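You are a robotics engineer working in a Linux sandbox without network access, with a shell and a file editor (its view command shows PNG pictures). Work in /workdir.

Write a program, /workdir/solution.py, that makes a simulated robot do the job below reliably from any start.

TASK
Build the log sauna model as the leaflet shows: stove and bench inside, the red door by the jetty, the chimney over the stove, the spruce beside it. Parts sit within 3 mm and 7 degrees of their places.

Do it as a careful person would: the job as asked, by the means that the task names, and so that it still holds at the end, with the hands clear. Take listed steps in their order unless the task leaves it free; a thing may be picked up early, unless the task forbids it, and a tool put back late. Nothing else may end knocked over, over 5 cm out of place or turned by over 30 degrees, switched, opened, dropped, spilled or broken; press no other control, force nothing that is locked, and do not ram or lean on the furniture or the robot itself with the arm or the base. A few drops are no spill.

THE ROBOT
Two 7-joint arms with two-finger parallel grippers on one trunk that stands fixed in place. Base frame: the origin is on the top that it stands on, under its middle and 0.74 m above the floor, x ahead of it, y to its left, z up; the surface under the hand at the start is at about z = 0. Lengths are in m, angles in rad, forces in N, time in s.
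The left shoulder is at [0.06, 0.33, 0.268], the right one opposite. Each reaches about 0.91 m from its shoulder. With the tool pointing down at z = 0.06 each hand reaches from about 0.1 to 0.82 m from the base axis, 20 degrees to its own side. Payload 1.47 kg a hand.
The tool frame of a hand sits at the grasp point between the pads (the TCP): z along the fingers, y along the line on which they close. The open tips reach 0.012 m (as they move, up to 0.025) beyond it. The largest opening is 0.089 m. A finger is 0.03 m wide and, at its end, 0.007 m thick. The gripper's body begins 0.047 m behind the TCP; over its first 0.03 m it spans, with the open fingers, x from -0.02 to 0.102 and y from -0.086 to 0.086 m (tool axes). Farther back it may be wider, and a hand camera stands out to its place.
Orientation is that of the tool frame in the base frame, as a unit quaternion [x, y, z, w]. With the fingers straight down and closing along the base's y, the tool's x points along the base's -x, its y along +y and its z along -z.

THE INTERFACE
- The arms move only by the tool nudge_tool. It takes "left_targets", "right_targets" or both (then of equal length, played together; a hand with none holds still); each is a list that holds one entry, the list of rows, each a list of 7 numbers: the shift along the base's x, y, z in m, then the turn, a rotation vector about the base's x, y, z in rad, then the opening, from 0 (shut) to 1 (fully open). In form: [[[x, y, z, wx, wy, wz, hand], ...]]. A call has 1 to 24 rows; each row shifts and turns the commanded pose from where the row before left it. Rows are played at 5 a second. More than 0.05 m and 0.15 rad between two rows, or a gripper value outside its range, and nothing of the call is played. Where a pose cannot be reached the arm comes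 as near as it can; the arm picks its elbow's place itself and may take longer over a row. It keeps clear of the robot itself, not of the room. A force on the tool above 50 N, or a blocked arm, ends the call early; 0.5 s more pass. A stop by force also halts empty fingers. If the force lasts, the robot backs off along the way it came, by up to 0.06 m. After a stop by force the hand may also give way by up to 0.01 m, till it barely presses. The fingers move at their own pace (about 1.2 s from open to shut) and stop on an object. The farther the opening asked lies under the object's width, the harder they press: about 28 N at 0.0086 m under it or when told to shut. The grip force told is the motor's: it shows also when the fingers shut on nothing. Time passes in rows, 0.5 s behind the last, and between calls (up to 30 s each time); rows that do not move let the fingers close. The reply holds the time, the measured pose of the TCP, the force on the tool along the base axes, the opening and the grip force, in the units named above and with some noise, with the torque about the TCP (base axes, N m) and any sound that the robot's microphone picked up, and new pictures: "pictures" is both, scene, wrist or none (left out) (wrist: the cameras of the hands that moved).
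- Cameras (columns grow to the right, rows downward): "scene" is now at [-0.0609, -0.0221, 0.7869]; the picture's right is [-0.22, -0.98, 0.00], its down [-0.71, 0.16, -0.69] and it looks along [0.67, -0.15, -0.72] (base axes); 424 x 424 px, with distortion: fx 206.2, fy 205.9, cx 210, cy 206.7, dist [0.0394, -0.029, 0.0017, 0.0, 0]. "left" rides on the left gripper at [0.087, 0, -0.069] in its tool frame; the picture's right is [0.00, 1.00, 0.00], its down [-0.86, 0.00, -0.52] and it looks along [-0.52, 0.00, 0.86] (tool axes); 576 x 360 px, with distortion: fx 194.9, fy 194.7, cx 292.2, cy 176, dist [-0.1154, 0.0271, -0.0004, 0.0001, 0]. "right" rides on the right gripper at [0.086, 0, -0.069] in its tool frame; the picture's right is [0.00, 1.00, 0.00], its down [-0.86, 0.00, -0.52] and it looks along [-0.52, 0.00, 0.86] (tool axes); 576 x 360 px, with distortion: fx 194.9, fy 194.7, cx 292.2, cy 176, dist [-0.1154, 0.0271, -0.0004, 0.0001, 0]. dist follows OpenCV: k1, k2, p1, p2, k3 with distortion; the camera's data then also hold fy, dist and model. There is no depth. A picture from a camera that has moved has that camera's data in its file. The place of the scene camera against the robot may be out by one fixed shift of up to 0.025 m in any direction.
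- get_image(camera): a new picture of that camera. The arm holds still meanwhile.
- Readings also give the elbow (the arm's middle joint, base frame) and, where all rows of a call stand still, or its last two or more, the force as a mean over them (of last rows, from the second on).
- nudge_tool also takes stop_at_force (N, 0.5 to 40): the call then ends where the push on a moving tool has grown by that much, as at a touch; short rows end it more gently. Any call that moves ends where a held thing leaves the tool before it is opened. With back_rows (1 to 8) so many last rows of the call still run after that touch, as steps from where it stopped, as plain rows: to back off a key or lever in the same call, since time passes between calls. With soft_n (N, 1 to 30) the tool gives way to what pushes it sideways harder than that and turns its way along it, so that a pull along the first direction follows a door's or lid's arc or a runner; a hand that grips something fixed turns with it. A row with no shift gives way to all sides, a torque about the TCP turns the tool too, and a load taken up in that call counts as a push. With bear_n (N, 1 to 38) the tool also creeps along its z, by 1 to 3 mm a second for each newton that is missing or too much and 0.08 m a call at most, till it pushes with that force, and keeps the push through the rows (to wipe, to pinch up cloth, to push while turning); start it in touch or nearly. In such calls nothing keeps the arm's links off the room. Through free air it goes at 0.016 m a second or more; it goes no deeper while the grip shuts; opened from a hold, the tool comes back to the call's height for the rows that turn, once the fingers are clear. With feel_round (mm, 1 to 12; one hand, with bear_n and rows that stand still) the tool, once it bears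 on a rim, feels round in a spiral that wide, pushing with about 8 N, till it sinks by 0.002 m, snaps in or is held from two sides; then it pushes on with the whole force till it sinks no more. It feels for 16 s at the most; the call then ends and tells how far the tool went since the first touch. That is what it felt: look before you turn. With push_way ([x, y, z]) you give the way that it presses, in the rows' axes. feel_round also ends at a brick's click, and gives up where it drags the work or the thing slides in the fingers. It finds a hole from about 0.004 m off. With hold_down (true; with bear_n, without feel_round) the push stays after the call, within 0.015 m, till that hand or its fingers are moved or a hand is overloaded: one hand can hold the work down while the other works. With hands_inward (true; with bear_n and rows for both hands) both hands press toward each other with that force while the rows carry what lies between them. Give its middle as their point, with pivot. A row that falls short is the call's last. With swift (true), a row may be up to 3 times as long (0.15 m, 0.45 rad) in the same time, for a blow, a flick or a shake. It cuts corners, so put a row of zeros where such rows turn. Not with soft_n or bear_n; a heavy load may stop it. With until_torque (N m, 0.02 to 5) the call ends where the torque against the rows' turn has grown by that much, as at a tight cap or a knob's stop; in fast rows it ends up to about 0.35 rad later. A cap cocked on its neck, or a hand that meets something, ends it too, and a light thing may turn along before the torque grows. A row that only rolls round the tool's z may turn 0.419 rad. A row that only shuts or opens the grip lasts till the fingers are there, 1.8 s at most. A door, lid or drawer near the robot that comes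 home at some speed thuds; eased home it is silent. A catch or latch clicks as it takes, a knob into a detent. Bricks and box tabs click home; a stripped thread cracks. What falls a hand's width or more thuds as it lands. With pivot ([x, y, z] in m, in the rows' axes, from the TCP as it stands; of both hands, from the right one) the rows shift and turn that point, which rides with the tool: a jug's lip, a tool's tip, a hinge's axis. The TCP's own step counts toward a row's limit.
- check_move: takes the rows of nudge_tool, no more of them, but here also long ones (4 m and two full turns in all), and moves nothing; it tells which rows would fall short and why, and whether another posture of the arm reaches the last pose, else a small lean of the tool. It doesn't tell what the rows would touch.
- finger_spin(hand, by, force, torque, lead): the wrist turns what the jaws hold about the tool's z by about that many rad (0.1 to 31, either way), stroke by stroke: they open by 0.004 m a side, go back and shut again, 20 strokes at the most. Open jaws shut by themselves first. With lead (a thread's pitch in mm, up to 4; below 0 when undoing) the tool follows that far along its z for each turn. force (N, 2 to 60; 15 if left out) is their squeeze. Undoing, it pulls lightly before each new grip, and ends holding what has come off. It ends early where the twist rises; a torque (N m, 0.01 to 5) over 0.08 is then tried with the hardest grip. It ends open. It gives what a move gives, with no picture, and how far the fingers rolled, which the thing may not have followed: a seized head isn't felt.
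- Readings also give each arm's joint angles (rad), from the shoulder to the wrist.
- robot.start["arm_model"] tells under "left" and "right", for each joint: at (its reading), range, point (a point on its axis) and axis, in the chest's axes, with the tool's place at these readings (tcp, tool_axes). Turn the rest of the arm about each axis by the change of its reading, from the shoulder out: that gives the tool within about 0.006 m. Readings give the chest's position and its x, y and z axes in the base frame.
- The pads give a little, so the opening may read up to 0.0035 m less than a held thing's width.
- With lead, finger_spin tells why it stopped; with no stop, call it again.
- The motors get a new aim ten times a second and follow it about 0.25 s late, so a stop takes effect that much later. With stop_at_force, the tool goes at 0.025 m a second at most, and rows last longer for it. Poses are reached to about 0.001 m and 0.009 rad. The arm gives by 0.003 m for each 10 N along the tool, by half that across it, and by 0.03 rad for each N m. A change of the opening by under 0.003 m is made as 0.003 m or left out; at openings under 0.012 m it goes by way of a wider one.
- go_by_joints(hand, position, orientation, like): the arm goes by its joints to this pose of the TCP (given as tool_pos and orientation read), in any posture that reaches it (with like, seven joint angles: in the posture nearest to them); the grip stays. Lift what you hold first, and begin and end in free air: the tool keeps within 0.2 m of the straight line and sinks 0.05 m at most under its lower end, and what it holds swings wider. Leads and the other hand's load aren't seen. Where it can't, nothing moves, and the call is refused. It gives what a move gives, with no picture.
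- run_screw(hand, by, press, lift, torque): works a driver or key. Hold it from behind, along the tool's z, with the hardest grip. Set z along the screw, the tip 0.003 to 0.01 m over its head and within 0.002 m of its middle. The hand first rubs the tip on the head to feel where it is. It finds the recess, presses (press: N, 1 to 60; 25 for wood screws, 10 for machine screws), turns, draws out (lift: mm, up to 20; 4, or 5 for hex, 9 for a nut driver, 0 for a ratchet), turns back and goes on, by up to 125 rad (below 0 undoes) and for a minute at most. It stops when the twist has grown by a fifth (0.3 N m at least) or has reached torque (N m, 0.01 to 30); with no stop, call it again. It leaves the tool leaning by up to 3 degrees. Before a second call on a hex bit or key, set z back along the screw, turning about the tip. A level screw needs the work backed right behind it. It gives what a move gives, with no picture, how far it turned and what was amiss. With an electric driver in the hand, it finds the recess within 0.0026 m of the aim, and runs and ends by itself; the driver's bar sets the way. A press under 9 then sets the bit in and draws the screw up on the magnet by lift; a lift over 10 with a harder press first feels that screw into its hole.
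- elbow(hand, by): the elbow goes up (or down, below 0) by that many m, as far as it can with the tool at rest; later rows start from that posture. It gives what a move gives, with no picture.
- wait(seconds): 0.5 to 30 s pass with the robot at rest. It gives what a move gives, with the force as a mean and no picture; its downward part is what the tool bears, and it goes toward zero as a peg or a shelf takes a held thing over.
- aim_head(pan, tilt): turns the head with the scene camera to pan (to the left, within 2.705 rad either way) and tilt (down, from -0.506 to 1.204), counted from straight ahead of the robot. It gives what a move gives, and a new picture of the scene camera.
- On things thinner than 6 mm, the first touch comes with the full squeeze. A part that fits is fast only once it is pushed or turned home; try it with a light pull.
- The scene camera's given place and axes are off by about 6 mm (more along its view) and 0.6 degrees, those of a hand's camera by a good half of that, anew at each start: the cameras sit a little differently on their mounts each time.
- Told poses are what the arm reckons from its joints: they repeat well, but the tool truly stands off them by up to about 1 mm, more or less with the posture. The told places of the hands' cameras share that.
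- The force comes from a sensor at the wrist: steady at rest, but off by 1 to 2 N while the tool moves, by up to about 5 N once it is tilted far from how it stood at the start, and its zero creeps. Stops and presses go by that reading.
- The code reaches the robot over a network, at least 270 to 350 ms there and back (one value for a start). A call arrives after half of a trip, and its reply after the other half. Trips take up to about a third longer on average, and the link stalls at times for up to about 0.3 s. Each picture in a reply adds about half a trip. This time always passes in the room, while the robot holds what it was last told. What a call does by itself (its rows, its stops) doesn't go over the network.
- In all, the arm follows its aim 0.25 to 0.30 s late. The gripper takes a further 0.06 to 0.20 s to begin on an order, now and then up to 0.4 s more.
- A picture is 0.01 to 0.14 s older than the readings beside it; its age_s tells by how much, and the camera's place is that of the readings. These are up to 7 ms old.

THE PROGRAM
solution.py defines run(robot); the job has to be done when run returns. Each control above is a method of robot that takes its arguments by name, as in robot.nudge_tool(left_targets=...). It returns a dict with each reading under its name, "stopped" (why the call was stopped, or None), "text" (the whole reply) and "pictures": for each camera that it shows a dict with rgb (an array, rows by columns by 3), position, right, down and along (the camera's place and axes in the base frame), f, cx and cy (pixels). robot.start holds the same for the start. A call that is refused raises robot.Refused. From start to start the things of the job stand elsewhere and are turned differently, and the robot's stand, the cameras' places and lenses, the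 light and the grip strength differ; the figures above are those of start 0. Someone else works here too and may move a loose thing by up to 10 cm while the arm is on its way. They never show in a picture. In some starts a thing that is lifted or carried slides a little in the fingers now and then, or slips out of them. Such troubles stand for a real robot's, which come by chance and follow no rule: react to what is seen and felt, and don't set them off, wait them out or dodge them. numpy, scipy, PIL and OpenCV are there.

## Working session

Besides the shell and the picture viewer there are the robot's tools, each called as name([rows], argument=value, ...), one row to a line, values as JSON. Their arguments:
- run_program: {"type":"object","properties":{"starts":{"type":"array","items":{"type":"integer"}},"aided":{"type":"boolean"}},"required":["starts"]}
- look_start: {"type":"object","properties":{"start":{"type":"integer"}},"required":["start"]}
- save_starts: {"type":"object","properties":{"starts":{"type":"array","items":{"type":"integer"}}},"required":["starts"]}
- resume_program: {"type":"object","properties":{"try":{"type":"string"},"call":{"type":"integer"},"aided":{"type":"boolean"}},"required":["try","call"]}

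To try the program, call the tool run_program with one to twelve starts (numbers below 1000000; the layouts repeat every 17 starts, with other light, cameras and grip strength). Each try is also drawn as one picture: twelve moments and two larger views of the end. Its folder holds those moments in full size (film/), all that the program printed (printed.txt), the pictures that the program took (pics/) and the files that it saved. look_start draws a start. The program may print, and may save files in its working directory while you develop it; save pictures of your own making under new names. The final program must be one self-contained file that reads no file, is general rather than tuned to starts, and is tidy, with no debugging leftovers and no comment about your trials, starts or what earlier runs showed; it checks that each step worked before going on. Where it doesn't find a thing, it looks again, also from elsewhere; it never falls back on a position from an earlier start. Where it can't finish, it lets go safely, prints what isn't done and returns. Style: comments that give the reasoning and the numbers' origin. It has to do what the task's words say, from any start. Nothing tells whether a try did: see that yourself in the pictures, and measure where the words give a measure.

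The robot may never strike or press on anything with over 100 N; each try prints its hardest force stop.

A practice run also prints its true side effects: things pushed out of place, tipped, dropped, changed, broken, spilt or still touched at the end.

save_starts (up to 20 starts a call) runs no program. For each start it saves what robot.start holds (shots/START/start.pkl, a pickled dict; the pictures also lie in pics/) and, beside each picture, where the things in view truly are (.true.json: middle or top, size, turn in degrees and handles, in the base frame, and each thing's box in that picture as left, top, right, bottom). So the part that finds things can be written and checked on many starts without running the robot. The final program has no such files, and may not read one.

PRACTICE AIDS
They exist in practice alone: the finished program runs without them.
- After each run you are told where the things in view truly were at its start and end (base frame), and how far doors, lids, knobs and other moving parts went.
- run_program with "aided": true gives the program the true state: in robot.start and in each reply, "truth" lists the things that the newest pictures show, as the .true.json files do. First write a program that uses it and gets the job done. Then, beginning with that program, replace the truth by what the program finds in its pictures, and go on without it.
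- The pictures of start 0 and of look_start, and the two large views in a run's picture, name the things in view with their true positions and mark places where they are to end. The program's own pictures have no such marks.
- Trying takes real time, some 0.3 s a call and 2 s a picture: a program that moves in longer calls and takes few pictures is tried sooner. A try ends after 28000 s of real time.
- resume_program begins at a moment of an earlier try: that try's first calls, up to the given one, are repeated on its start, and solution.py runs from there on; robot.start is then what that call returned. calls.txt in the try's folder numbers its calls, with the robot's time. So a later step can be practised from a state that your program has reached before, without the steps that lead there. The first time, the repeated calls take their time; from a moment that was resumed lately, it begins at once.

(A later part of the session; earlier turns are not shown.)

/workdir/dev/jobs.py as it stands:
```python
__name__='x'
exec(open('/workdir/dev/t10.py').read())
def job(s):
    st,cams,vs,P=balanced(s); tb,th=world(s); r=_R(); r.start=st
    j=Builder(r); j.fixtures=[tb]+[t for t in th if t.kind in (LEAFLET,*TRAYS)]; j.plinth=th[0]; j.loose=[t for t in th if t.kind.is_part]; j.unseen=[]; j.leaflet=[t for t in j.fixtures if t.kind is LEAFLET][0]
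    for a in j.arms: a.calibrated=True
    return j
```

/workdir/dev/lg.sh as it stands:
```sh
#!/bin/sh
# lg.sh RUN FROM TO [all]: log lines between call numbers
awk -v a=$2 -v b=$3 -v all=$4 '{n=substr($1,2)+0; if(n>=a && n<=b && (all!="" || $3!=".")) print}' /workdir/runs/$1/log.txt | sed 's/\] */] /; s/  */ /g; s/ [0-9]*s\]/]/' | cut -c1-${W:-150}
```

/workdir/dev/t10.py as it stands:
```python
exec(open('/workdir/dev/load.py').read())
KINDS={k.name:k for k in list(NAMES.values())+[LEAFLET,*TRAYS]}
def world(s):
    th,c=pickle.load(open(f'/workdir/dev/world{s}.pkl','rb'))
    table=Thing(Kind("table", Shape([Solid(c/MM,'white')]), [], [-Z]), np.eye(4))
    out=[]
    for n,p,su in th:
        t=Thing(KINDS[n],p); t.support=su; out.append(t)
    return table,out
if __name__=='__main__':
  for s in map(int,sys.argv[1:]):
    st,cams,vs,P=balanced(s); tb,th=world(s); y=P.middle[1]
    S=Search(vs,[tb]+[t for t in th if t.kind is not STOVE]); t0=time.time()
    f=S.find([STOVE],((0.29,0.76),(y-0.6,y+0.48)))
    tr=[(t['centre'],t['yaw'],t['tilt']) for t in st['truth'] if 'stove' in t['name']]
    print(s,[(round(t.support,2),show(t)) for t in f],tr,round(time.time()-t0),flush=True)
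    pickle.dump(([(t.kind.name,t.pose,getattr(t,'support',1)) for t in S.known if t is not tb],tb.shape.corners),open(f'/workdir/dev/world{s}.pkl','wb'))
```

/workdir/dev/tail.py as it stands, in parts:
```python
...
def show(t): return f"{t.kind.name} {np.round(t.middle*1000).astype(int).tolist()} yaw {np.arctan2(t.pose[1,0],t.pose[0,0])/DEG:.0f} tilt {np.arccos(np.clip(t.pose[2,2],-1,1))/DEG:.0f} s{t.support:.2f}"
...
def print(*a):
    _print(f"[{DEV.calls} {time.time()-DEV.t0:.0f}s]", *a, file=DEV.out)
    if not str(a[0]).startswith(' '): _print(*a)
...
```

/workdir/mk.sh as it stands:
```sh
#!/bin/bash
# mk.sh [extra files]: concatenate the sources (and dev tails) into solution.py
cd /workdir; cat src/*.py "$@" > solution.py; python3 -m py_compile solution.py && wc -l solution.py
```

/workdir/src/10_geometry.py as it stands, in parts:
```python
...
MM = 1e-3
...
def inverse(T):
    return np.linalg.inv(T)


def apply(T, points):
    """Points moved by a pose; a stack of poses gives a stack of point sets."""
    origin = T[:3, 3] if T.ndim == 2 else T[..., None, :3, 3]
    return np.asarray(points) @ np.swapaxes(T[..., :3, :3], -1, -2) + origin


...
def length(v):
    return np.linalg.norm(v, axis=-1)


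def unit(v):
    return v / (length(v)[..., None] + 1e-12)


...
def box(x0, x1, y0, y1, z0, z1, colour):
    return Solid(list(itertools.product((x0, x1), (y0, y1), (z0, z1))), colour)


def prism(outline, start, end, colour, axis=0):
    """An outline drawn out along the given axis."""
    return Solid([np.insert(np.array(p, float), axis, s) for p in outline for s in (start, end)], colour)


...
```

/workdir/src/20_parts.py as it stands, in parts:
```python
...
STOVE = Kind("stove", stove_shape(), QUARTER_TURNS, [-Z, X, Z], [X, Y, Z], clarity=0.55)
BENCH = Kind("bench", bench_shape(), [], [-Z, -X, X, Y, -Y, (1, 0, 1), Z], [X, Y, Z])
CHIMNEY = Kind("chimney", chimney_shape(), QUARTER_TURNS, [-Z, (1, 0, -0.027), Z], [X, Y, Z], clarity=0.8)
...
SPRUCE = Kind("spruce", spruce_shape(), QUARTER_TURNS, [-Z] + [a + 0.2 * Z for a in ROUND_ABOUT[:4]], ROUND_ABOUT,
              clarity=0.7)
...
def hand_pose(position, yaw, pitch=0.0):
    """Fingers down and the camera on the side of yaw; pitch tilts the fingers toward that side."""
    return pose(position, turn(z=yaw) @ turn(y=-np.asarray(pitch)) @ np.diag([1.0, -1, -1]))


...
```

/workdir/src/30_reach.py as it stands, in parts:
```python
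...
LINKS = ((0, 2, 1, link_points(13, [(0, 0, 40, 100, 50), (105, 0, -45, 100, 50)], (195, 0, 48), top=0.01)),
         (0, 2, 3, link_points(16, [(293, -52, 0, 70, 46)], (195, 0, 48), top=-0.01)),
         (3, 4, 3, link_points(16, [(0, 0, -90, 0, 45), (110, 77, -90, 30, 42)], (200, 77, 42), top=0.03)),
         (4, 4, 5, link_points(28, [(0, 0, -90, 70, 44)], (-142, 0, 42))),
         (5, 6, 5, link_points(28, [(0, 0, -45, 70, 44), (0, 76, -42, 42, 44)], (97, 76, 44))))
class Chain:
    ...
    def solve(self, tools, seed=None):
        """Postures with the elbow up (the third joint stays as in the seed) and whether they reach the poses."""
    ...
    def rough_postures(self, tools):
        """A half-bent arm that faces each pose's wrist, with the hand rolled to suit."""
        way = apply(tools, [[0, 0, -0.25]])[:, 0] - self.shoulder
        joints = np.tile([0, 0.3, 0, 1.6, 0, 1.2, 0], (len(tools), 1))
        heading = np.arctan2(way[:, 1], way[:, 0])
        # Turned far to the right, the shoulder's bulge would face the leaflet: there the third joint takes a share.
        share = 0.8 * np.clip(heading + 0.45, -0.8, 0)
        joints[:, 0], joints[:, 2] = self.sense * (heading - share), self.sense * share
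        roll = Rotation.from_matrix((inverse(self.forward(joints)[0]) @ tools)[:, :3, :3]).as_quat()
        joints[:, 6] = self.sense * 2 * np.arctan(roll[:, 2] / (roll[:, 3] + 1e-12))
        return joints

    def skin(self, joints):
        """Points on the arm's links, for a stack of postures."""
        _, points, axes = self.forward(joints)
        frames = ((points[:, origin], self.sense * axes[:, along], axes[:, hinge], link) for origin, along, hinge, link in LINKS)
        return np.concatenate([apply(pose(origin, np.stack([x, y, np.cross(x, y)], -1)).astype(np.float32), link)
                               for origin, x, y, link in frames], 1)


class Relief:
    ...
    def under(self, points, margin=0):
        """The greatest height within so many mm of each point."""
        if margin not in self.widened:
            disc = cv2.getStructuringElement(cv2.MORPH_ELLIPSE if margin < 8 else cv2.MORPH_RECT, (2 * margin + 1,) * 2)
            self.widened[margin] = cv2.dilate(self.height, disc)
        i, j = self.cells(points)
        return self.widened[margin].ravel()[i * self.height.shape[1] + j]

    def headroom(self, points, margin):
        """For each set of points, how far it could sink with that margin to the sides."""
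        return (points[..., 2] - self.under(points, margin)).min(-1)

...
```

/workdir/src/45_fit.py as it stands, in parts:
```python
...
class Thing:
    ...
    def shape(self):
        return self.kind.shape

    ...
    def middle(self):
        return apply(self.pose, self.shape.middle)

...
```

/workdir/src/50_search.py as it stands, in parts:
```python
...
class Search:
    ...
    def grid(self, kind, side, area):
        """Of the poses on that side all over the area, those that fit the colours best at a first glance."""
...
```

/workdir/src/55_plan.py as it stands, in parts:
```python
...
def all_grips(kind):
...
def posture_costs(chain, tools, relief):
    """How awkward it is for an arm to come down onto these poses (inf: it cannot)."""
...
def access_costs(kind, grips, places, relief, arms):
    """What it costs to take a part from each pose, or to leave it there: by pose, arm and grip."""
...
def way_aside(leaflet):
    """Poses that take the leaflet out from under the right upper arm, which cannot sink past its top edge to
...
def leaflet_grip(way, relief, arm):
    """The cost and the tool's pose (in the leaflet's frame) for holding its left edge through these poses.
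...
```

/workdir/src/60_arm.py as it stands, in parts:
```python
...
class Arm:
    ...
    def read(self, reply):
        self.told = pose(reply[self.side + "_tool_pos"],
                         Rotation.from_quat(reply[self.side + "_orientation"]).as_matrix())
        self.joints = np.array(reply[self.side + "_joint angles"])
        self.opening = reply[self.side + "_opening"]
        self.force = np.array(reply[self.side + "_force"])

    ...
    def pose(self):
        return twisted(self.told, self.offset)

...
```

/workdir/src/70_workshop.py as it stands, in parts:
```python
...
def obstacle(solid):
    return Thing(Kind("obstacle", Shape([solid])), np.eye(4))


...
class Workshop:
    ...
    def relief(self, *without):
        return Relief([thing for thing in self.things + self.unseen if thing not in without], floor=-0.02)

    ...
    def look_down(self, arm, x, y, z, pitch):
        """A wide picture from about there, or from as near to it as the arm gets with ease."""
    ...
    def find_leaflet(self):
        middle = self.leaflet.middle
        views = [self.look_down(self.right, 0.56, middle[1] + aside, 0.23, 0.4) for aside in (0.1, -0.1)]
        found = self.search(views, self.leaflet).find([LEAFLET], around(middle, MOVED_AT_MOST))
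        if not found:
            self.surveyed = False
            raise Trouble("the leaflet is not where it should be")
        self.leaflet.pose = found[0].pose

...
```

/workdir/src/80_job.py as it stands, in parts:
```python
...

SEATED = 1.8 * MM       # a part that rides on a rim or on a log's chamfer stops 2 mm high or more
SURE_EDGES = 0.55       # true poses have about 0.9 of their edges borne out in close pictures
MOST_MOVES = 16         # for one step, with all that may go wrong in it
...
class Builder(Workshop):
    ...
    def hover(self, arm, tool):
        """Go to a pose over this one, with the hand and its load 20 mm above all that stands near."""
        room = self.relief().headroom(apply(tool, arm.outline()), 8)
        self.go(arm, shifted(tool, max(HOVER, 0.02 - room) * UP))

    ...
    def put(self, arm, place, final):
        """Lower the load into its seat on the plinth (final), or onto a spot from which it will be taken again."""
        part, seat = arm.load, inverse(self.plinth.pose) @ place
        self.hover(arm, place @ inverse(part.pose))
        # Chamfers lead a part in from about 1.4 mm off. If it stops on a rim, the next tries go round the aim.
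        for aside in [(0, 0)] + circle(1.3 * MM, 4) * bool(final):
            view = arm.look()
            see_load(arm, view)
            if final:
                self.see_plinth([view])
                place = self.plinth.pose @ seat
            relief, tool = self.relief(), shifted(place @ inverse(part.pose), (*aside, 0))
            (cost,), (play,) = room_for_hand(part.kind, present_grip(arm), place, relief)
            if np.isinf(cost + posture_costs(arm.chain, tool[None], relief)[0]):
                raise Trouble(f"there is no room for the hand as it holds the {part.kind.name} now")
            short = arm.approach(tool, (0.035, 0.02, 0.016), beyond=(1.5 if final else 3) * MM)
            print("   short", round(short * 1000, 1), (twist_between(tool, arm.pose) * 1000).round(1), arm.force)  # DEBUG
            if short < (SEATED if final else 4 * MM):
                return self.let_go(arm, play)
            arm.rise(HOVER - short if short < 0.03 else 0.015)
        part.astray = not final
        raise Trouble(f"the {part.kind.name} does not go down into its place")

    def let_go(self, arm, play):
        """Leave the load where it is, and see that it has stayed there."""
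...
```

run_program(starts=[23,33], aided=true)

```text
start 23: the program ran to its end; ended at 386 s after 119 calls; force stops 0; side effects: none; picture: runs/017_start23/film.png
truly, at the start (base frame, m): sauna plinth middle [0.46, -0.363, 0.015], turned -91.0 degrees; model stove middle [0.668, -0.813, 0.027], turned -113.0 degrees; model sauna bench middle [0.606, -0.781, 0.025], turned 87.0 degrees; door log middle [0.668, -0.116, 0.019], turned 93.0 degrees; long log middle [0.624, -0.118, 0.019], turned 93.0 degrees; short log middle [0.663, -0.541, 0.019], turned 84.0 degrees; short log middle [0.607, -0.576, 0.019], turned 90.0 degrees; door log middle [0.58, -0.12, 0.019], turned 93.0 degrees; long log middle [0.536, -0.122, 0.019], turned 93.0 degrees; short log middle [0.561, -0.576, 0.019], turned 90.0 degrees; short log middle [0.515, -0.576, 0.019], turned 90.0 degrees; door log middle [0.492, -0.124, 0.019], turned 93.0 degrees; long log middle [0.448, -0.126, 0.019], turned 93.0 degrees; model gable middle [0.469, -0.576, 0.03], turned 90.0 degrees; model gable middle [0.406, -0.598, 0.03], turned -56.0 degrees; model roof middle [0.448, -0.782, 0.037], turned 93.0 degrees
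truly, at the end (base frame, m): sauna plinth middle [0.46, -0.363, 0.015], turned -91.0 degrees; model stove middle [0.668, -0.813, 0.027], turned -113.0 degrees; model sauna bench middle [0.606, -0.781, 0.025], turned 87.0 degrees; door log middle [0.668, -0.116, 0.019], turned 93.0 degrees; long log middle [0.624, -0.118, 0.019], turned 93.0 degrees; short log middle [0.663, -0.541, 0.019], turned 84.0 degrees; short log middle [0.607, -0.576, 0.019], turned 90.0 degrees; door log middle [0.58, -0.12, 0.019], turned 93.0 degrees; long log middle [0.536, -0.122, 0.019], turned 93.0 degrees; short log middle [0.561, -0.576, 0.019], turned 90.0 degrees; short log middle [0.515, -0.576, 0.019], turned 90.0 degrees; door log middle [0.492, -0.124, 0.019], turned 93.0 degrees; long log middle [0.448, -0.126, 0.019], turned 93.0 degrees; model gable middle [0.469, -0.576, 0.03], turned 90.0 degrees; model gable middle [0.406, -0.598, 0.03], turned -56.0 degrees; model roof middle [0.448, -0.782, 0.037], turned 93.0 degrees
Trying again, since the leaflet is not where it should be.
Trying again, since there is no clear way for the arm.
Trying again, since there is no clear way for the arm.
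Trying again, since there is no clear way for the arm.
Trying again, since there is no clear way for the arm.
Trying again, since there is no clear way for the arm.
Trying again, since there is no clear way for the arm.
Trying again, since there is no clear way for the arm.
Trying again, since there is no clear way for the arm.
Trying again, since there is no clear way for the arm.
Trying again, since there is no clear way for the arm.
Trying again, since there is no clear way for the arm.
Trying again, since there is no clear way for the arm.
Trying again, since there is no clear way for the arm.
Trying again, since there is no clear way for the arm.
Trying again, since there is no clear way for the arm.
Not in place: bench, stove, door log, long log, short log, short log, door log, long log, short log, short log, door log, long log, gable, gable, roof, spruce, chimney
end: built 0 520s cpu 170s rss 543

start 33: the program ran to its end; ended at 341 s after 110 calls; force stops 0; side effects: none; picture: runs/017_start33/film.png
truly, at the start (base frame, m): sauna plinth middle [0.54, -0.454, 0.015], turned 96.0 degrees; model sauna bench middle [0.617, -0.771, 0.025], turned 67.0 degrees; door log middle [0.67, -0.215, 0.019], turned 90.0 degrees; long log middle [0.626, -0.215, 0.019], turned 90.0 degrees; short log middle [0.695, -0.716, 0.016], turned -61.0 degrees; short log middle [0.607, -0.676, 0.019], turned 90.0 degrees; door log middle [0.582, -0.215, 0.019], turned 90.0 degrees; long log middle [0.538, -0.215, 0.019], turned 90.0 degrees; short log middle [0.561, -0.676, 0.019], turned 90.0 degrees; short log middle [0.515, -0.676, 0.019], turned 90.0 degrees; door log middle [0.494, -0.215, 0.019], turned 90.0 degrees; long log middle [0.45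, -0.215, 0.019], turned 90.0 degrees; model gable middle [0.469, -0.676, 0.03], turned 90.0 degrees; model roof middle [0.391, -0.868, 0.035], turned 160.0 degrees; model chimney middle [0.405, -0.26, 0.03], turned 90.0 degrees; model spruce middle [0.405, -0.175, 0.043], turned 90.0 degrees
truly, at the end (base frame, m): sauna plinth middle [0.54, -0.454, 0.015], turned 96.0 degrees; model sauna bench middle [0.617, -0.771, 0.025], turned 67.0 degrees; door log middle [0.67, -0.215, 0.019], turned 90.0 degrees; long log middle [0.626, -0.215, 0.019], turned 90.0 degrees; short log middle [0.695, -0.716, 0.016], turned -61.0 degrees; short log middle [0.607, -0.676, 0.019], turned 90.0 degrees; door log middle [0.582, -0.215, 0.019], turned 90.0 degrees; long log middle [0.538, -0.215, 0.019], turned 90.0 degrees; short log middle [0.561, -0.676, 0.019], turned 90.0 degrees; short log middle [0.515, -0.676, 0.019], turned 90.0 degrees; door log middle [0.494, -0.215, 0.019], turned 90.0 degrees; long log middle [0.45, -0.215, 0.019], turned 90.0 degrees; model gable middle [0.469, -0.676, 0.03], turned 90.0 degrees; model gable middle [0.36, -0.689, 0.009], turned 85.0 degrees; model roof middle [0.391, -0.868, 0.035], turned 160.0 degrees; model chimney middle [0.405, -0.26, 0.03], turned 90.0 degrees
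Trying again, since there is no clear way for the arm.
Trying again, since there is no clear way for the arm.
Trying again, since there is no clear way for the arm.
Trying again, since there is no clear way for the arm.
Trying again, since there is no clear way for the arm.
Trying again, since there is no clear way for the arm.
Trying again, since there is no clear way for the arm.
Trying again, since there is no clear way for the arm.
Trying again, since there is no clear way for the arm.
Trying again, since there is no clear way for the arm.
Trying again, since there is no clear way for the arm.
Trying again, since there is no clear way for the arm.
Trying again, since there is no clear way for the arm.
Trying again, since there is no clear way for the arm.
Trying again, since there is no clear way for the arm.
Trying again, since there is no clear way for the arm.
Not in place: bench, stove, door log, long log, short log, short log, door log, long log, short log, short log, door log, long log, gable, gable, roof, spruce, chimney
end: built 0 408s cpu 115s rss 491
```

```bash
cd /workdir && W=170 dev/lg.sh 017_start23 50 130 | grep -v "^\[[0-9]*\] \(long\|door\|short\|gable\)" | head -40; W=170 dev/lg.sh 017_start33 80 130 | head -30; cat dev/load.py | grep -A3 "^def " | head -50
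```

```text
[50] way r [-0.54 0.48 -0.09 2.18 0.05 -0.42 2.1 ] [-0.51 0.66 -0.21 1.65 0.43 0.26 -2.2 ]
[53] confirm True stove [667, -811, 26] yaw -23 tilt 0 s0.47 [-0.1 -0.6 -1. -2.2 -0.7 -4. ] 0
[53] note examine stove [667, -811, 26] yaw 67 tilt 0 s0.47
[53] way r [-0.57 0.69 -0.13 1.66 0.36 0.2 -2.15] [ 0.07 -0.14 0. 2.33 -0.03 0.55 0.05]
[56] way r [ 0. -0.14 0.06 2.34 -0.01 0.54 0.04] [-0.34 -0.05 0. 2.23 0.13 0.57 -0.27]
[58] Trying again, since the leaflet is not where it should be.
[58] == step 0 bench 1
[58] way r [-0.17 -0.05 -0.17 2.24 0.11 0.56 -0.26] [ 0.39 -0.07 0. 1.87 -0.03 1.2 0.21]
[60] way r [ 0.17 -0.07 0.21 1.87 -0.01 1.2 0.2 ] [-0.2 -0.16 0. 1.96 0.02 1.19 -0.11]
[62] sweep; missing 0 []
[62] Trying again, since there is no clear way for the arm.
[62] == step 0 bench 2
[62] way r [-0.18 -0.16 -0.02 1.96 0.01 1.19 -0.1 ] [ 0.39 -0.07 0. 1.87 -0.03 1.2 0.21]
[64] way r [ 0.35 -0.07 0.04 1.87 -0.03 1.2 0.21] [-0.2 -0.16 0. 1.96 0.02 1.19 -0.11]
[66] sweep; missing 0 []
[66] Trying again, since there is no clear way for the arm.
[66] == step 0 bench 3
[66] way r [-0.18 -0.16 -0.02 1.96 0.01 1.19 -0.1 ] [ 0.39 -0.07 0. 1.87 -0.03 1.2 0.21]
[68] way r [ 0.32 -0.07 0.06 1.87 -0.03 1.2 0.21] [-0.2 -0.16 0. 1.96 0.02 1.19 -0.11]
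[70] sweep; missing 0 []
[70] Trying again, since there is no clear way for the arm.
[70] == step 0 bench 4
[70] way r [-0.19 -0.16 -0.01 1.96 0.02 1.19 -0.11] [ 0.39 -0.07 0. 1.87 -0.03 1.2 0.21]
[72] way r [ 0.35 -0.08 0.04 1.87 -0.03 1.19 0.2 ] [-0.2 -0.16 0. 1.96 0.02 1.19 -0.11]
[74] sweep; missing 0 []
[74] Trying again, since there is no clear way for the arm.
[74] == step 0 bench 5
[74] way r [-0.2 -0.16 -0. 1.96 0.02 1.19 -0.11] [ 0.39 -0.07 0. 1.87 -0.03 1.2 0.21]
[76] way r [ 0.35 -0.07 0.04 1.87 -0.03 1.2 0.21] [-0.2 -0.16 0. 1.96 0.02 1.19 -0.11]
[78] sweep; missing 0 []
[78] Trying again, since there is no clear way for the arm.
[78] == step 0 bench 6
[78] way r [-0.19 -0.16 -0.01 1.96 0.02 1.2 -0.11] [ 0.39 -0.07 0. 1.87 -0.03 1.2 0.21]
[80] way r [ 0.32 -0.07 0.07 1.87 -0.03 1.2 0.21] [-0.2 -0.16 0. 1.96 0.02 1.19 -0.11]
[82] sweep; missing 0 []
[82] Trying again, since there is no clear way for the arm.
[82] == step 0 bench 7
[82] way r [-0.18 -0.16 -0.02 1.96 0.01 1.19 -0.11] [ 0.39 -0.07 0. 1.87 -0.03 1.2 0.21]
[84] way r [ 0.32 -0.07 0.06 1.87 -0.02 1.2 0.2 ] [-0.2 -0.16 0. 1.96 0.02 1.19 -0.11]
[86] sweep; missing 0 []
[81] way r [ 0.38 -0.07 0. 1.87 -0.03 1.2 0.2 ] [-0.2 -0.16 0. 1.96 0.02 1.19 -0.11]
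[83] sweep; missing 17 ['bench', 'stove', 'long log']
[83] way r [-0.18 -0.16 -0.02 1.96 0.01 1.2 -0.1 ] [-0.53 0.18 -0.42 2.01 0.44 0.65 -0.8 ]
[85] Trying again, since there is no clear way for the arm.
[85] == step 0 bench 12
[85] way r [-0.56 0.18 -0.4 2.01 0.43 0.65 -0.8 ] [ 0.39 -0.07 0. 1.87 -0.03 1.2 0.21]
[87] way r [ 0.18 -0.07 0.2 1.86 -0.02 1.2 0.2 ] [-0.2 -0.16 0. 1.96 0.02 1.19 -0.11]
[89] sweep; missing 17 ['bench', 'stove', 'long log']
[89] way r [-0.19 -0.16 -0.01 1.96 0.01 1.19 -0.11] [-0.53 0.18 -0.42 2.01 0.44 0.65 -0.8 ]
[91] Trying again, since there is no clear way for the arm.
[91] == step 0 bench 13
[91] way r [-0.56 0.18 -0.39 2.01 0.43 0.65 -0.79] [ 0.39 -0.07 0. 1.87 -0.03 1.2 0.21]
[93] way r [ 0.38 -0.07 0.01 1.87 -0.03 1.2 0.21] [-0.2 -0.16 0. 1.96 0.02 1.19 -0.11]
[95] sweep; missing 17 ['bench', 'stove', 'long log']
[95] way r [-0.2 -0.16 -0.01 1.96 0.02 1.19 -0.11] [-0.53 0.18 -0.42 2.01 0.44 0.65 -0.8 ]
[97] Trying again, since there is no clear way for the arm.
[97] == step 0 bench 14
[97] way r [-0.56 0.18 -0.39 2.01 0.42 0.65 -0.78] [ 0.39 -0.07 0. 1.87 -0.03 1.2 0.21]
[99] way r [ 0.36 -0.07 0.03 1.87 -0.03 1.2 0.21] [-0.2 -0.16 0. 1.96 0.02 1.19 -0.11]
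[101] sweep; missing 17 ['bench', 'stove', 'long log']
[101] way r [-0.19 -0.16 -0.01 1.96 0.02 1.19 -0.11] [-0.53 0.18 -0.42 2.01 0.44 0.65 -0.8 ]
[103] Trying again, since there is no clear way for the arm.
[103] == step 0 bench 15
[103] way r [-0.56 0.18 -0.39 2.01 0.44 0.65 -0.8 ] [ 0.39 -0.07 0. 1.87 -0.03 1.2 0.21]
[105] way r [ 0.17 -0.07 0.21 1.87 -0.01 1.2 0.2 ] [-0.2 -0.16 0. 1.96 0.02 1.19 -0.11]
[107] sweep; missing 17 ['bench', 'stove', 'long log']
[107] way r [-0.18 -0.16 -0.02 1.96 0.02 1.19 -0.11] [-0.53 0.18 -0.42 2.01 0.44 0.65 -0.8 ]
[109] Trying again, since there is no clear way for the arm.
[109] way r [-0.56 0.18 -0.4 2.01 0.43 0.65 -0.8 ] [ 0. -0.05 -1. 1.77 0. 1.44 0. ]
[110] Not in place: bench, stove, door log, long log, short log, short log, door log, long log, short log, short log, door log, long log, gable, gable, roof, spruce, chim
def tile(ims,out,W=1900):
    rows=[];cur=[];x=0
    for im in ims:
        im=im[:,:W]
--
def data(s,run='010'):
    d=pickle.load(open(f'/workdir/runs/{run}_start{s}/snaps.pkl','rb'))
    cams={h:Camera(d['start']['pictures'][h]) for h in ('left','right')}
    vs=[]
--
def overlay(v,things,sc=2,roi=None,gain=1.2,only=None):
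    if roi=='auto':
        uv=np.vstack([v.camera.project(apply(t.seen_from(v),t.shape.corners)) for t in (only or things)]); lo=np.clip(uv.min(0)-8,0,[560,340]).astype(int); hi=np.clip(uv.max(0)+8,lo+10,[575,359]).astype(int)
    elif roi is None: lo,hi=np.array([0,0]),np.array([576,360])
--
def tw(T): return twist_between(np.eye(4),T)*1000
NAMES={'sauna plinth':PLINTH,'door log':DOOR_LOG,'long log':LONG_LOG,'short log':SHORT_LOG,'model gable':GABLE,'model roof':ROOF,'model stove':STOVE,'model sauna bench':BENCH,'model chimney':CHIMNEY,'model spruce':SPRUCE}
def calibrated(s):
    st,cams,vs=data(s)
    t=[t for t in st['truth'] if 'plinth' in t['name']][0]
    P=Thing(PLINTH,PLINTH.resting(-Z,*t['centre'][:2],t['yaw']*DEG,0)); f=f'/workdir/dev/cal{s}.pkl'
--
def true_things(st):
    out=[]
    for t in st['truth']:
        if t.get('tilt') or 'plinth' in t['name']: continue
--
def balanced(s):
    st,cams,vs,P=calibrated(s)
    for h in cams:
        hv=[v for v in vs if v.hand==h and v.tag=='high']
--
def show(t): return f"{t.kind.name} {np.round(t.middle*1000).astype(int).tolist()} yaw {np.arctan2(t.pose[1,0],t.pose[0,0])/DEG:.0f} tilt {np.arccos(np.clip(t.pose[2,2],-1,1))/DEG:.0f}"
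class _R: pass
def restore(run,state):
    r=_R(); r.start=pickle.load(open(f'/workdir/runs/{run}/start.pkl','rb')); j=Builder(r)
    kinds={k.name:k for k in globals().values() if isinstance(k,Kind)}
    def f(x):
--
def looks(run,lo,hi=None):
    """(job state at the last look, views)"""
    L=[pickle.load(open(f,'rb')) for f in sorted(glob.glob(f'/workdir/runs/{run}/look*.pkl')) if lo<=int(f[-8:-4])<=(hi or lo)]
    j=restore(run,L[-1]['state']); V=[]
--
def crop(v,c,r=40,sc=4,things=(),gain=1.4):
    u=v.project(np.array(c,float)).astype(int); lo=np.clip(u-r,0,[576-2*r,360-2*r])
    return overlay(v,list(things),sc,(*lo,*(lo+2*r)),gain)
```

```bash
cd /workdir && cat > dev/t9.py <<'EOF'
exec(open('/workdir/dev/jobs.py').read())
j=job(33); j.fixtures=[]; j.loose=[]; j.plinth=None
any_leaflet = obstacle(prism([(160, 0), (160, 265), (195, 265), (350, 0)], -750, 450, "white", axis=1))
j.unseen = [any_leaflet, obstacle(box(300, 800, -1100, 900, 0, 90, "white"))]; R=j.relief(); arm=j.right; n=np.cumsum([len(l[3]) for l in LINKS])
for y in np.arange(-1.0,0.2,0.1):
  out=[]
  for x,z,pitch in ((0.45,0.19,0.0),(0.56,0.21,0.4),(0.52,0.33,0.15)):
    way = np.array([x, y]) - arm.chain.shoulder[:2]
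    nearer, higher = (grid.ravel() for grid in np.meshgrid((0, 0.05, 0.1), (0, 0.04, 0.08)))
    spots = arm.chain.shoulder[:2] + np.outer(min(length(way), 0.68) - nearer, unit(way))
    tools = hand_pose(np.c_[spots, z + higher], np.arctan2(way[1], way[0]) / 2, pitch)
    c=posture_costs(arm.chain,tools,R)+(nearer + higher) / 0.015; k=c.argmin(); q,ok=arm.chain.solve(tools[k][None]); P=arm.chain.skin(q)[0]; h=P[:,2]-R.under(P,7)
    out.append(f'{c[k]:.1f} k{k} {q[0,:3].round(2)} {[int(x.min()*1000) for x in np.split(h,n[:-1])][:2]}')
  print(round(y,1),*out,sep=' | ')
print((P[h.argmin()]*1000).round())
for s in (17,18,19,20,22,23,24,26,28,29,32,33):
  j=job(s); c=apply(j.leaflet.pose,j.leaflet.shape.corners); c=c[c[:,2]>.25]; print(s%17,(c[[c[:,1].argmin(),c[:,1].argmax()]]*1000).round().astype(int).tolist(),end=' ')
EOF
python dev/t9.py
```

```text
-1.0 | inf k0 [-0.82  0.88 -0.48] [-30, 90] | 9.7 k2 [-0.54  0.19 -0.45] [10, 203] | inf k0 [-0.84  0.82 -0.44] [-27, 102]
-0.9 | inf k0 [-0.77  0.87 -0.42] [-29, 91] | 9.6 k2 [-0.52  0.18 -0.39] [10, 205] | inf k0 [-0.78  0.8  -0.37] [-26, 105]
-0.8 | inf k0 [-0.62  0.53 -0.34] [-15, 146] | 7.4 k2 [-0.5   0.17 -0.3 ] [25, 206] | inf k0 [-0.65  0.61 -0.3 ] [-19, 136]
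-0.7 | 3.3 k1 [-0.52  0.1  -0.25] [28, 225] | 1.7 k0 [-0.49  0.29 -0.2 ] [18, 177] | 3.4 k1 [-0.51  0.09 -0.2 ] [43, 226]
-0.6 | 0.0 k0 [-0.48  0.06 -0.12] [93, 231] | 0.3 k0 [-0.44  0.11 -0.08] [81, 217] | 0.0 k0 [-0.47  0.07 -0.08] [93, 231]
-0.5 | 0.0 k0 [-0.41 -0.1   0.  ] [239, 483] | 0.3 k0 [-0.34 -0.02  0.  ] [239, 264] | 0.0 k0 [-0.37 -0.08  0.  ] [239, 483]
-0.4 | 0.0 k0 [-0.18 -0.2   0.  ] [239, 481] | 0.3 k0 [-0.15 -0.09  0.  ] [239, 483] | 0.0 k0 [-0.16 -0.17  0.  ] [239, 482]
-0.3 | 0.0 k0 [ 0.08 -0.22  0.  ] [239, 481] | 0.3 k0 [ 0.06 -0.11  0.  ] [239, 483] | 0.0 k0 [ 0.07 -0.19  0.  ] [239, 482]
-0.2 | 0.0 k0 [ 0.32 -0.15  0.  ] [239, 482] | 0.3 k0 [ 0.27 -0.06  0.  ] [239, 483] | 0.0 k0 [ 0.29 -0.13  0.  ] [239, 483]
-0.1 | 0.0 k0 [ 0.53 -0.01  0.  ] [239, 483] | 0.3 k0 [0.45 0.05 0.  ] [239, 268] | 0.0 k0 [ 0.48 -0.    0.  ] [239, 483]
-0.0 | 0.0 k0 [0.7  0.17 0.  ] [238, 237] | 0.3 k0 [0.61 0.21 0.  ] [238, 215] | 0.0 k0 [0.64 0.18 0.  ] [238, 224]
0.1 | 0.0 k0 [0.83 0.4  0.  ] [92, 169] | 0.3 k0 [0.74 0.41 0.  ] [85, 163] | 0.0 k0 [0.77 0.44 0.  ] [82, 159]
[ 157. -299.  347.]
0 [[191, -403, 258], [164, 19, 260]] 1 [[179, -744, 258], [171, -322, 260]] 2 [[193, -734, 260], [201, -312, 258]] 3 [[187, -396, 258], [183, 26, 260]] 5 [[190, -347, 258], [173, 74, 260]] 6 [[176, -615, 258], [174, -193, 260]] 7 [[186, -121, 258], [163, 301, 260]] 9 [[174, -415, 260], [173, 7, 258]] 11 [[181, -383, 258], [169, 39, 260]] 12 [[186, -742, 258], [170, -320, 260]] 15 [[183, -731, 260], [183, -309, 258]] 16 [[187, -702, 260], [191, -280, 258]] 
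```

```bash
cd /workdir && cat > dev/t9.py <<'EOF'
exec(open('/workdir/dev/jobs.py').read())
j=job(29); R=j.relief(); arm=j.right; ch=arm.chain
for z,pitch in ((0.19,0.0),(0.03,0),(0.03,0.5)):
 for r in (0.55,0.62,0.68,0.74):
  out=[]
  for h in (-0.5,-0.7,-0.9,-1.1):
    T=hand_pose([*(ch.shoulder[:2]+r*np.array([np.cos(h),np.sin(h)])),z],h/2,pitch); q0=ch.rough_postures(T[None]); o=[]
    for q3 in (0,-.3,-.6,-.9,-1.2):
        q=q0.copy(); q[0,0]+=q[0,2]-q3; q[0,2]=q3; q,ok=ch.solve(T[None],q); o.append(f'{R.headroom(ch.skin(q),7)[0]*1000:3.0f}' if ok[0] else '  x')
    out.append(' '.join(o))
  print(z,pitch,r,*out,sep=' | ')
EOF
python dev/t9.py
```

```text
0.19 | 0.0 | 0.55 | 123 161 151  95  55 |  86 135 143 111  57 |  22  87 119 110  69 | -23  46  84  95  69
0.19 | 0.0 | 0.62 |  56  75  69  46  25 |  44  54  60  49  28 |   8  43  48  48  30 | -27  18  38  31  22
0.19 | 0.0 | 0.68 |  21  27  23  20   8 |   9  18  22  13   3 |   0   7  14   6   2 | -24  -9  -3  -3  -4
0.19 | 0.0 | 0.74 |   x   x   x   x   x |   x   x   x   x   x |   x   x   x   x   x |   x   x   x   x   x
0.03 | 0 | 0.55 |  56  75  67  37  10 |  44  64  67  39   9 |   8  43  57  41  10 | -28  -2  -1  23  13
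0.03 | 0 | 0.62 |  30  44  35  16  -6 |  15  35  29  20  -5 |  -3  26  27  14  -3 | -20   5  19   7  -8
0.03 | 0 | 0.68 |   9  13  12  -0 -17 |  -1   6   6  -3 -17 |  -8  -3   0  -5 -18 | -23 -10  -8 -10 -19
0.03 | 0 | 0.74 |   x   x   x   x   x |   x   x   x   x   x |   x   x   x   x   x |   x   x   x   x   x
0.03 | 0.5 | 0.55 |  84  91  76  48 124 |  62  82  83  50  20 |  25  42  43  43  19 | -81 -74 -74 -73 -77
0.03 | 0.5 | 0.62 |  51  67  51  28   1 |  39  57  50  30   1 |  15  37  41  34   3 | -62 -42 -46 -48 -47
0.03 | 0.5 | 0.68 |  29  42  32  13 -10 |  27  33  27  16  -9 |  -4  24  25  12  -8 | -29   3  17   5 -11
0.03 | 0.5 | 0.74 |  13  19  16  -1 -20 |   2  10   9   1 -19 | -13  -1   2  -4 -19 | -27 -16  -7 -10 -22
```

```bash
cd /workdir && python - <<'EOF'
def sub(path, old, new):
    s=open(path).read(); assert s.count(old)==1, (path, old, s.count(old)); open(path,'w').write(s.replace(old,new))
sub('src/30_reach.py','share = 0.8 * np.clip(heading + 0.45, -0.8, 0)','share = 0.7 * np.clip(heading + 0.15, -1, 0)')
sub('src/30_reach.py','Turned far to the right','Turned to the right')
sub('src/70_workshop.py','np.meshgrid((0, 0.05, 0.1), (0, 0.04, 0.08))','np.meshgrid(np.arange(6) * 0.04, (0, 0.04, 0.08))')
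sub('src/70_workshop.py','self.look_down(self.right, 0.56, middle[1] + aside, 0.23, 0.4) for aside in (0.1, -0.1)','self.look_down(self.right, 0.47, middle[1] + aside, 0.22, 0.0) for aside in (0.15, -0.05)')
EOF
./mk.sh; cat > dev/t9.py <<'EOF'
exec(open('/workdir/dev/jobs.py').read())
for s in map(int,sys.argv[1:]):
  j=job(s); L=j.leaflet; ch=j.right.chain; home=L.pose; way=way_aside(L)
  far=[t for t in j.loose if length((t.middle-ch.shoulder)[:2])>0.74 and t.middle[1]<-0.4]
  for t in far:
    out=[]
    for lp in (home,way[-1]):
        L.pose=lp
        g=all_grips(t.kind); c=access_costs(t.kind,g,t.pose@t.kind.symmetries,j.relief(t),[j.right])+g.cost
        out.append(f'{c.min():.1f}/{np.isfinite(c).sum()}')
    print(s%17,show(t),round(length((t.middle-ch.shoulder)[:2]),3),*out,flush=True)
  L.pose=home; c,T=leaflet_grip(way,j.relief(L),j.left); print('  leaflet grip',round(c,1),(way[0]@T)[:3,2].round(2))
EOF
export OMP_NUM_THREADS=1 OPENBLAS_NUM_THREADS=1; (python dev/t9.py 18 19 23 > /tmp/a.txt 2>&1 &) ; python dev/t9.py 29 32 33; sleep 5; cat /tmp/a.txt
```

```text
2238 solution.py
12 short log [712, -727, 6] yaw 76 tilt 90 0.763 inf/0 inf/0
12 stove [712, -896, 10] yaw 64 tilt 90 0.864 inf/0 9.5/8
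  leaflet grip 0.2 [ 0.26 -0.89 -0.38]
15 bench [728, -802, 11] yaw 173 tilt 135 0.817 inf/0 2.3/114
15 stove [601, -865, 26] yaw 28 tilt 0 0.761 3.7/400 1.4/558
  leaflet grip 0.4 [ 0.21 -0.9  -0.38]
16 short log [694, -715, 16] yaw 119 tilt 6 0.741 2.4/920 1.6/1024
16 stove [709, -885, 17] yaw 87 tilt 0 0.854 inf/0 4.6/92
  leaflet grip 1.7 [ 0.06 -0.99 -0.13]
1 bench [695, -839, 21] yaw 65 tilt 15 0.814 8.0/10 2.6/164
1 stove [603, -908, 26] yaw -0 tilt 0 0.793 inf/0 2.1/884
  leaflet grip 0.3 [ 0.24 -0.89 -0.38]
2 stove [721, -873, 11] yaw -8 tilt 90 0.855 inf/0 4.0/146
  leaflet grip 0.6 [ 0.19 -0.91 -0.38]
6 stove [666, -811, 25] yaw 65 tilt 0 0.773 7.1/152 1.5/984
  leaflet grip 1.4 [ 0.09 -0.99 -0.13]
```

```bash
cd /workdir && ./mk.sh dev/tail.py
```

```text
2324 solution.py
```

run_program(starts=[33], aided=true)

```text
start 33: the program ran to its end; ended at 511 s after 194 calls; force stops 0; side effects: none; picture: runs/018_start33/film.png
truly, at the start (base frame, m): sauna plinth middle [0.54, -0.454, 0.015], turned 96.0 degrees; model sauna bench middle [0.617, -0.771, 0.025], turned 67.0 degrees; door log middle [0.67, -0.215, 0.019], turned 90.0 degrees; long log middle [0.626, -0.215, 0.019], turned 90.0 degrees; short log middle [0.695, -0.716, 0.016], turned -61.0 degrees; short log middle [0.607, -0.676, 0.019], turned 90.0 degrees; door log middle [0.582, -0.215, 0.019], turned 90.0 degrees; long log middle [0.538, -0.215, 0.019], turned 90.0 degrees; short log middle [0.561, -0.676, 0.019], turned 90.0 degrees; short log middle [0.515, -0.676, 0.019], turned 90.0 degrees; door log middle [0.494, -0.215, 0.019], turned 90.0 degrees; long log middle [0.45, -0.215, 0.019], turned 90.0 degrees; model gable middle [0.469, -0.676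, 0.03], turned 90.0 degrees; model roof middle [0.391, -0.868, 0.035], turned 160.0 degrees; model chimney middle [0.405, -0.26, 0.03], turned 90.0 degrees; model spruce middle [0.405, -0.175, 0.043], turned 90.0 degrees
truly, at the end (base frame, m): sauna plinth middle [0.54, -0.454, 0.015], turned 96.0 degrees; model stove middle [0.521, -0.442, 0.031], turned 96.0 degrees; model sauna bench middle [0.528, -0.511, 0.029], turned 96.0 degrees; door log middle [0.67, -0.215, 0.019], turned 90.0 degrees; long log middle [0.626, -0.215, 0.019], turned 90.0 degrees; short log middle [0.695, -0.716, 0.016], turned -61.0 degrees; short log middle [0.607, -0.676, 0.019], turned 90.0 degrees; door log middle [0.585, -0.215, 0.019], turned 87.0 degrees; long log middle [0.538, -0.215, 0.019], turned 90.0 degrees; short log middle [0.561, -0.676, 0.019], turned 90.0 degrees; short log middle [0.515, -0.676, 0.019], turned 90.0 degrees; door log middle [0.494, -0.215, 0.019], turned 90.0 degrees; long log middle [0.45, -0.215, 0.019], turned 90.0 degrees; model gable middle [0.469, -0.676, 0.03], turned 90.0 degrees; model gable middle [0.36, -0.689, 0.009], turned 85.0 degrees; model roof middle [0.391, -0.868, 0.035], turned 160.0 degrees
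Trying again, since the stove does not go down into its place.
Trying again, since the door log has slipped out of the fingers.
end: built 2 804s cpu 115s rss 379
```

```bash
cd /workdir && W=190 dev/lg.sh 018_start33 70 200 | grep -v "^\[[0-9]*\] \(long\|door\|short log\|gable\|way r\)" | head -70; W=170 dev/lg.sh 018_start33 95 112 all | grep "\. l"
```

```text
[72] confirm False spruce [404, -173, 41] yaw -7 tilt 0 s0.27 [0. 0. 0. 0. 0. 0.] 0
[72] note examine spruce [404, -175, 42] yaw 3 tilt 0 s0.27
[72] take right bench [616, -770, 25] yaw 66 tilt 0 s0.79 cost 2.6 final True handover False slant [15, 15] grip [-6. 9. 50.] w 14
[75] confirm True bench [617, -770, 26] yaw 66 tilt 0 s0.78 [ 0.5 -0.1 1.1 1.3 -0.5 -1.4] 0
[82] load 0.92 0.92 [-0. -0.1 -0. -0.9 0.4 -1.8] [ 0.1 -0.1 -0.3 -1.1 -0.8 -2. ] 14.1
[86] load 0.86 0.91 [-0.1 0.1 0.1 -0.2 0.6 -0.2] [-0.8 0. 1.6 0.2 5. 1.2] 14.1
[86] plinth 0.93 [-0.1 0.3 -0. -0. 0. -0.3]
[90] short 1.2 [ 0.4 -0.3 1.2 -4.3 -2.6 -5.7] [ 0. -0.4 0.1]
[94] let go 0.83 [ 0.4 0.4 0.1 0.7 -4.8 -0.8]
[94] == step 1 stove 0
[99] leaflet leaflet [258, -491, 130] yaw -1 tilt 0 s0.35
[99] slide_leaflet to leaflet [184, -715, 130] yaw -10 tilt 0 s0.00
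[101] way l [-0.23 -0.04 -0.78 1.77 0.02 1.44 -0.01] [ 0.47 0.25 0.58 2.38 2.56 0.9 -0.36]
[111] way l [ 0.91 0.97 0.5 1.41 2.39 0.54 -0.36] [ 0. -0.05 -1. 1.77 0. 1.44 0. ]
[119] leaflet leaflet [174, -711, 130] yaw -11 tilt 0 s0.35
[119] == step 1 stove 0
[119] take right stove [709, -885, 17] yaw -4 tilt 0 s0.57 cost 7.3 final True handover False slant [60, 60] grip [-16. -0. 38.] w 22
[122] confirm True stove [709, -885, 17] yaw -5 tilt 1 s0.58 [ 0.6 0.1 -0.3 -0.3 -1.7 -31.4] 0
[129] load 0.68 0.7 [ 0. -0.2 0.1 -2.9 2.9 -3.9] [-0.9 -0.2 0.9 -3.3 2.2 -4.1] 22.0
[135] load 0.71 0.74 [-0.3 -0. -0.2 -0. 4.7 0.3] [ -1. -0. -2.7 0.8 -63.3 -0.6] 22.0
[135] plinth 0.94 [ 0.2 -0.4 0. -0. 0. -1.5]
[139] short 2.0 [-0.6 0.3 2. -4.8 -0.1 10.1] [ 0.5 -0.2 0.8]
[141] load 0.73 0.74 [-0.1 -0. -0.1 0.7 0.7 0.1] [ 0. -0. -4.9 -0.9 -105.7 0.3] 22.0
[141] plinth 0.96 [ 0.3 0.3 0. -0. 0. -0.6]
[145] short 8.8 [ 0.1 -0.3 8.8 3. 6.4 -6.5] [ 0.4 -0.2 0.4]
[147] load 0.75 0.75 [-0.1 -0. 0. 0.1 -0.9 0.1] [ -0.3 -0. -4. -0.2 -99.3 -0.4] 22.0
[147] plinth 0.97 [-0.1 -0.2 0. -0. 0. 0.6]
[151] short 2.1 [ 0.4 -0.6 2.1 -1.7 4.8 1.4] [ 0.6 -0.8 1.2]
[153] load 0.75 0.78 [-0.1 -0. 0. -0. -0.1 0.2] [ -0.5 -0. -3.9 0. -101.1 0.1] 22.0
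[153] plinth 0.96 [-0.3 0.1 0. -0. 0. -0.4]
[157] short 1.9 [0.6 0.3 1.9 0.2 6.7 3.1] [ 0.4 -0.3 0.2]
[159] load 0.78 0.72 [-0.1 0. 0. 0.7 -0.5 0.2] [ -0.1 -0. -5.1 -0.1 -118.4 -0.5] 22.0
[159] plinth 0.96 [ 0.1 -0.1 -0. 0. 0. 0.6]
[163] short 8.5 [0.1 0.2 8.5 4.9 6. 0.6] [ 0.4 -0.2 0.2]
[164] Trying again, since the stove does not go down into its place.
[164] == step 1 stove 1
[164] unload right stove False False
[168] load 0.75 0.76 [-0.1 0. 0. 0.6 -0.4 0.4] [ 0.1 -0. -4.2 0. -95.3 -0.1] 22.0
[168] plinth 0.96 [ 0.1 0.1 0. -0. 0. -0.5]
[172] short 1.7 [0.6 0.3 1.7 2.7 5.6 1.7] [ 0.5 -0.2 0.4]
[176] let go 0.96 [-0.4 0.3 -0.2 -4. -0.4 -6.7]
[176] == step 2 door log 0
[176] take right door log [581, -214, 18] yaw 90 tilt 0 s0.67 cost 1.6 final True handover False slant [0, 0] grip [ 0. -0. 23.] w 16
[180] confirm True door log [581, -214, 19] yaw 90 tilt 0 s0.85 [0.5 0.1 1. 2.2 0.2 1.3] 0.72
[187] load 0.91 0.93 [ 0.1 -0.3 -0.1 -1.2 -1.5 3.1] [ 0.2 -0.3 -0.2 -1.4 -1.5 3.1] 16.3
[188] Trying again, since the door log has slipped out of the fingers.
[188] == step 2 door log 1
[188] unload right door log True False
[188] find_near door log [ 582. -213. 0.]
[194] line 1607, in travel
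[194] end: built 2 804s cpu 115s rss 379
[100] . l play/open_to t284 [307.2 719.2 330.3] o50.2 [-0.2 0.2 0. ] 
[102] . l play/slide t293 [531.5 10.2 271.1] o50.2 [-0.6 0.3 -0.8] 
[103] . l play/slide t297 [ 268.9 -210.1 184.2] o50.2 [-0.4 0.4 -0.7] 
[104] . l travel/go t298 [ 268.8 -210.6 185.4] o50.2 [-0.6 0.1 -0.8] 
[105] . l play/slide t302 [ 268.5 -210.7 129.2] o50.2 [-0.6 0.1 -0.5] 
[106] . l play/slide t305 [ 274.2 -279.5 120. ] o50.2 [-0.6 0.3 -0.9] 
[107] . l play/open_to t308 [ 275.4 -279.8 121.4] o2.7 [0.9 0.2 1.7] 
[108] . l play/slide t317 [ 235.6 -479.7 121.2] o2.7 [-0.1 2. 3. ] 
[109] . l play/slide t320 [ 230.4 -508.6 121.1] o2.7 [-0.7 2.4 3. ] 
[110] . l play/open_to t322 [ 230.1 -508.3 120.8] o49.8 [-0.4 0.3 -0.7] 
[111] . l play/slide t324 [ 237.6 -439.6 128.2] o49.8 [-0.6 0.1 -0.7] 
[112] . l play/slide t327 [ 238.1 -439.4 185.9] o49.8 [-0.7 0.3 -0.7] 
```

```bash
cd /workdir && python - <<'EOF'
def sub(path, old, new):
    s=open(path).read(); assert s.count(old)==1, (path, old, s.count(old)); open(path,'w').write(s.replace(old,new))
sub('src/80_job.py','''SEATED = 1.8 * MM       # a part that rides on a rim or on a log's chamfer stops 2 mm high or more
''','''SOCKETED = (STOVE, BENCH, SPRUCE, CHIMNEY)      # on a socket's rim these stop 8 mm high
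''')
sub('src/80_job.py','''        self.hover(arm, place @ inverse(part.pose))
''','''        self.hover(arm, place @ inverse(part.pose))
        shorts = []
''')
sub('src/80_job.py','''            if short < (SEATED if final else 4 * MM):
                return self.let_go(arm, play)
''','''            # A log that rides on a chamfer stops 2 mm high or more, and not twice at one height.
            sure = short < 1.8 * MM or part.kind in SOCKETED or not final or np.isclose(shorts, short, atol=0.4 * MM).any()
            if sure and short < 4 * MM:
                return self.let_go(arm, play)
            shorts.append(short)
''')
EOF
sed -i 's/^LIMIT, _run, _Builder = [0-9]*/LIMIT, _run, _Builder = 5000/' dev/tail.py; ./mk.sh dev/tail.py
```

```text
2328 solution.py
```

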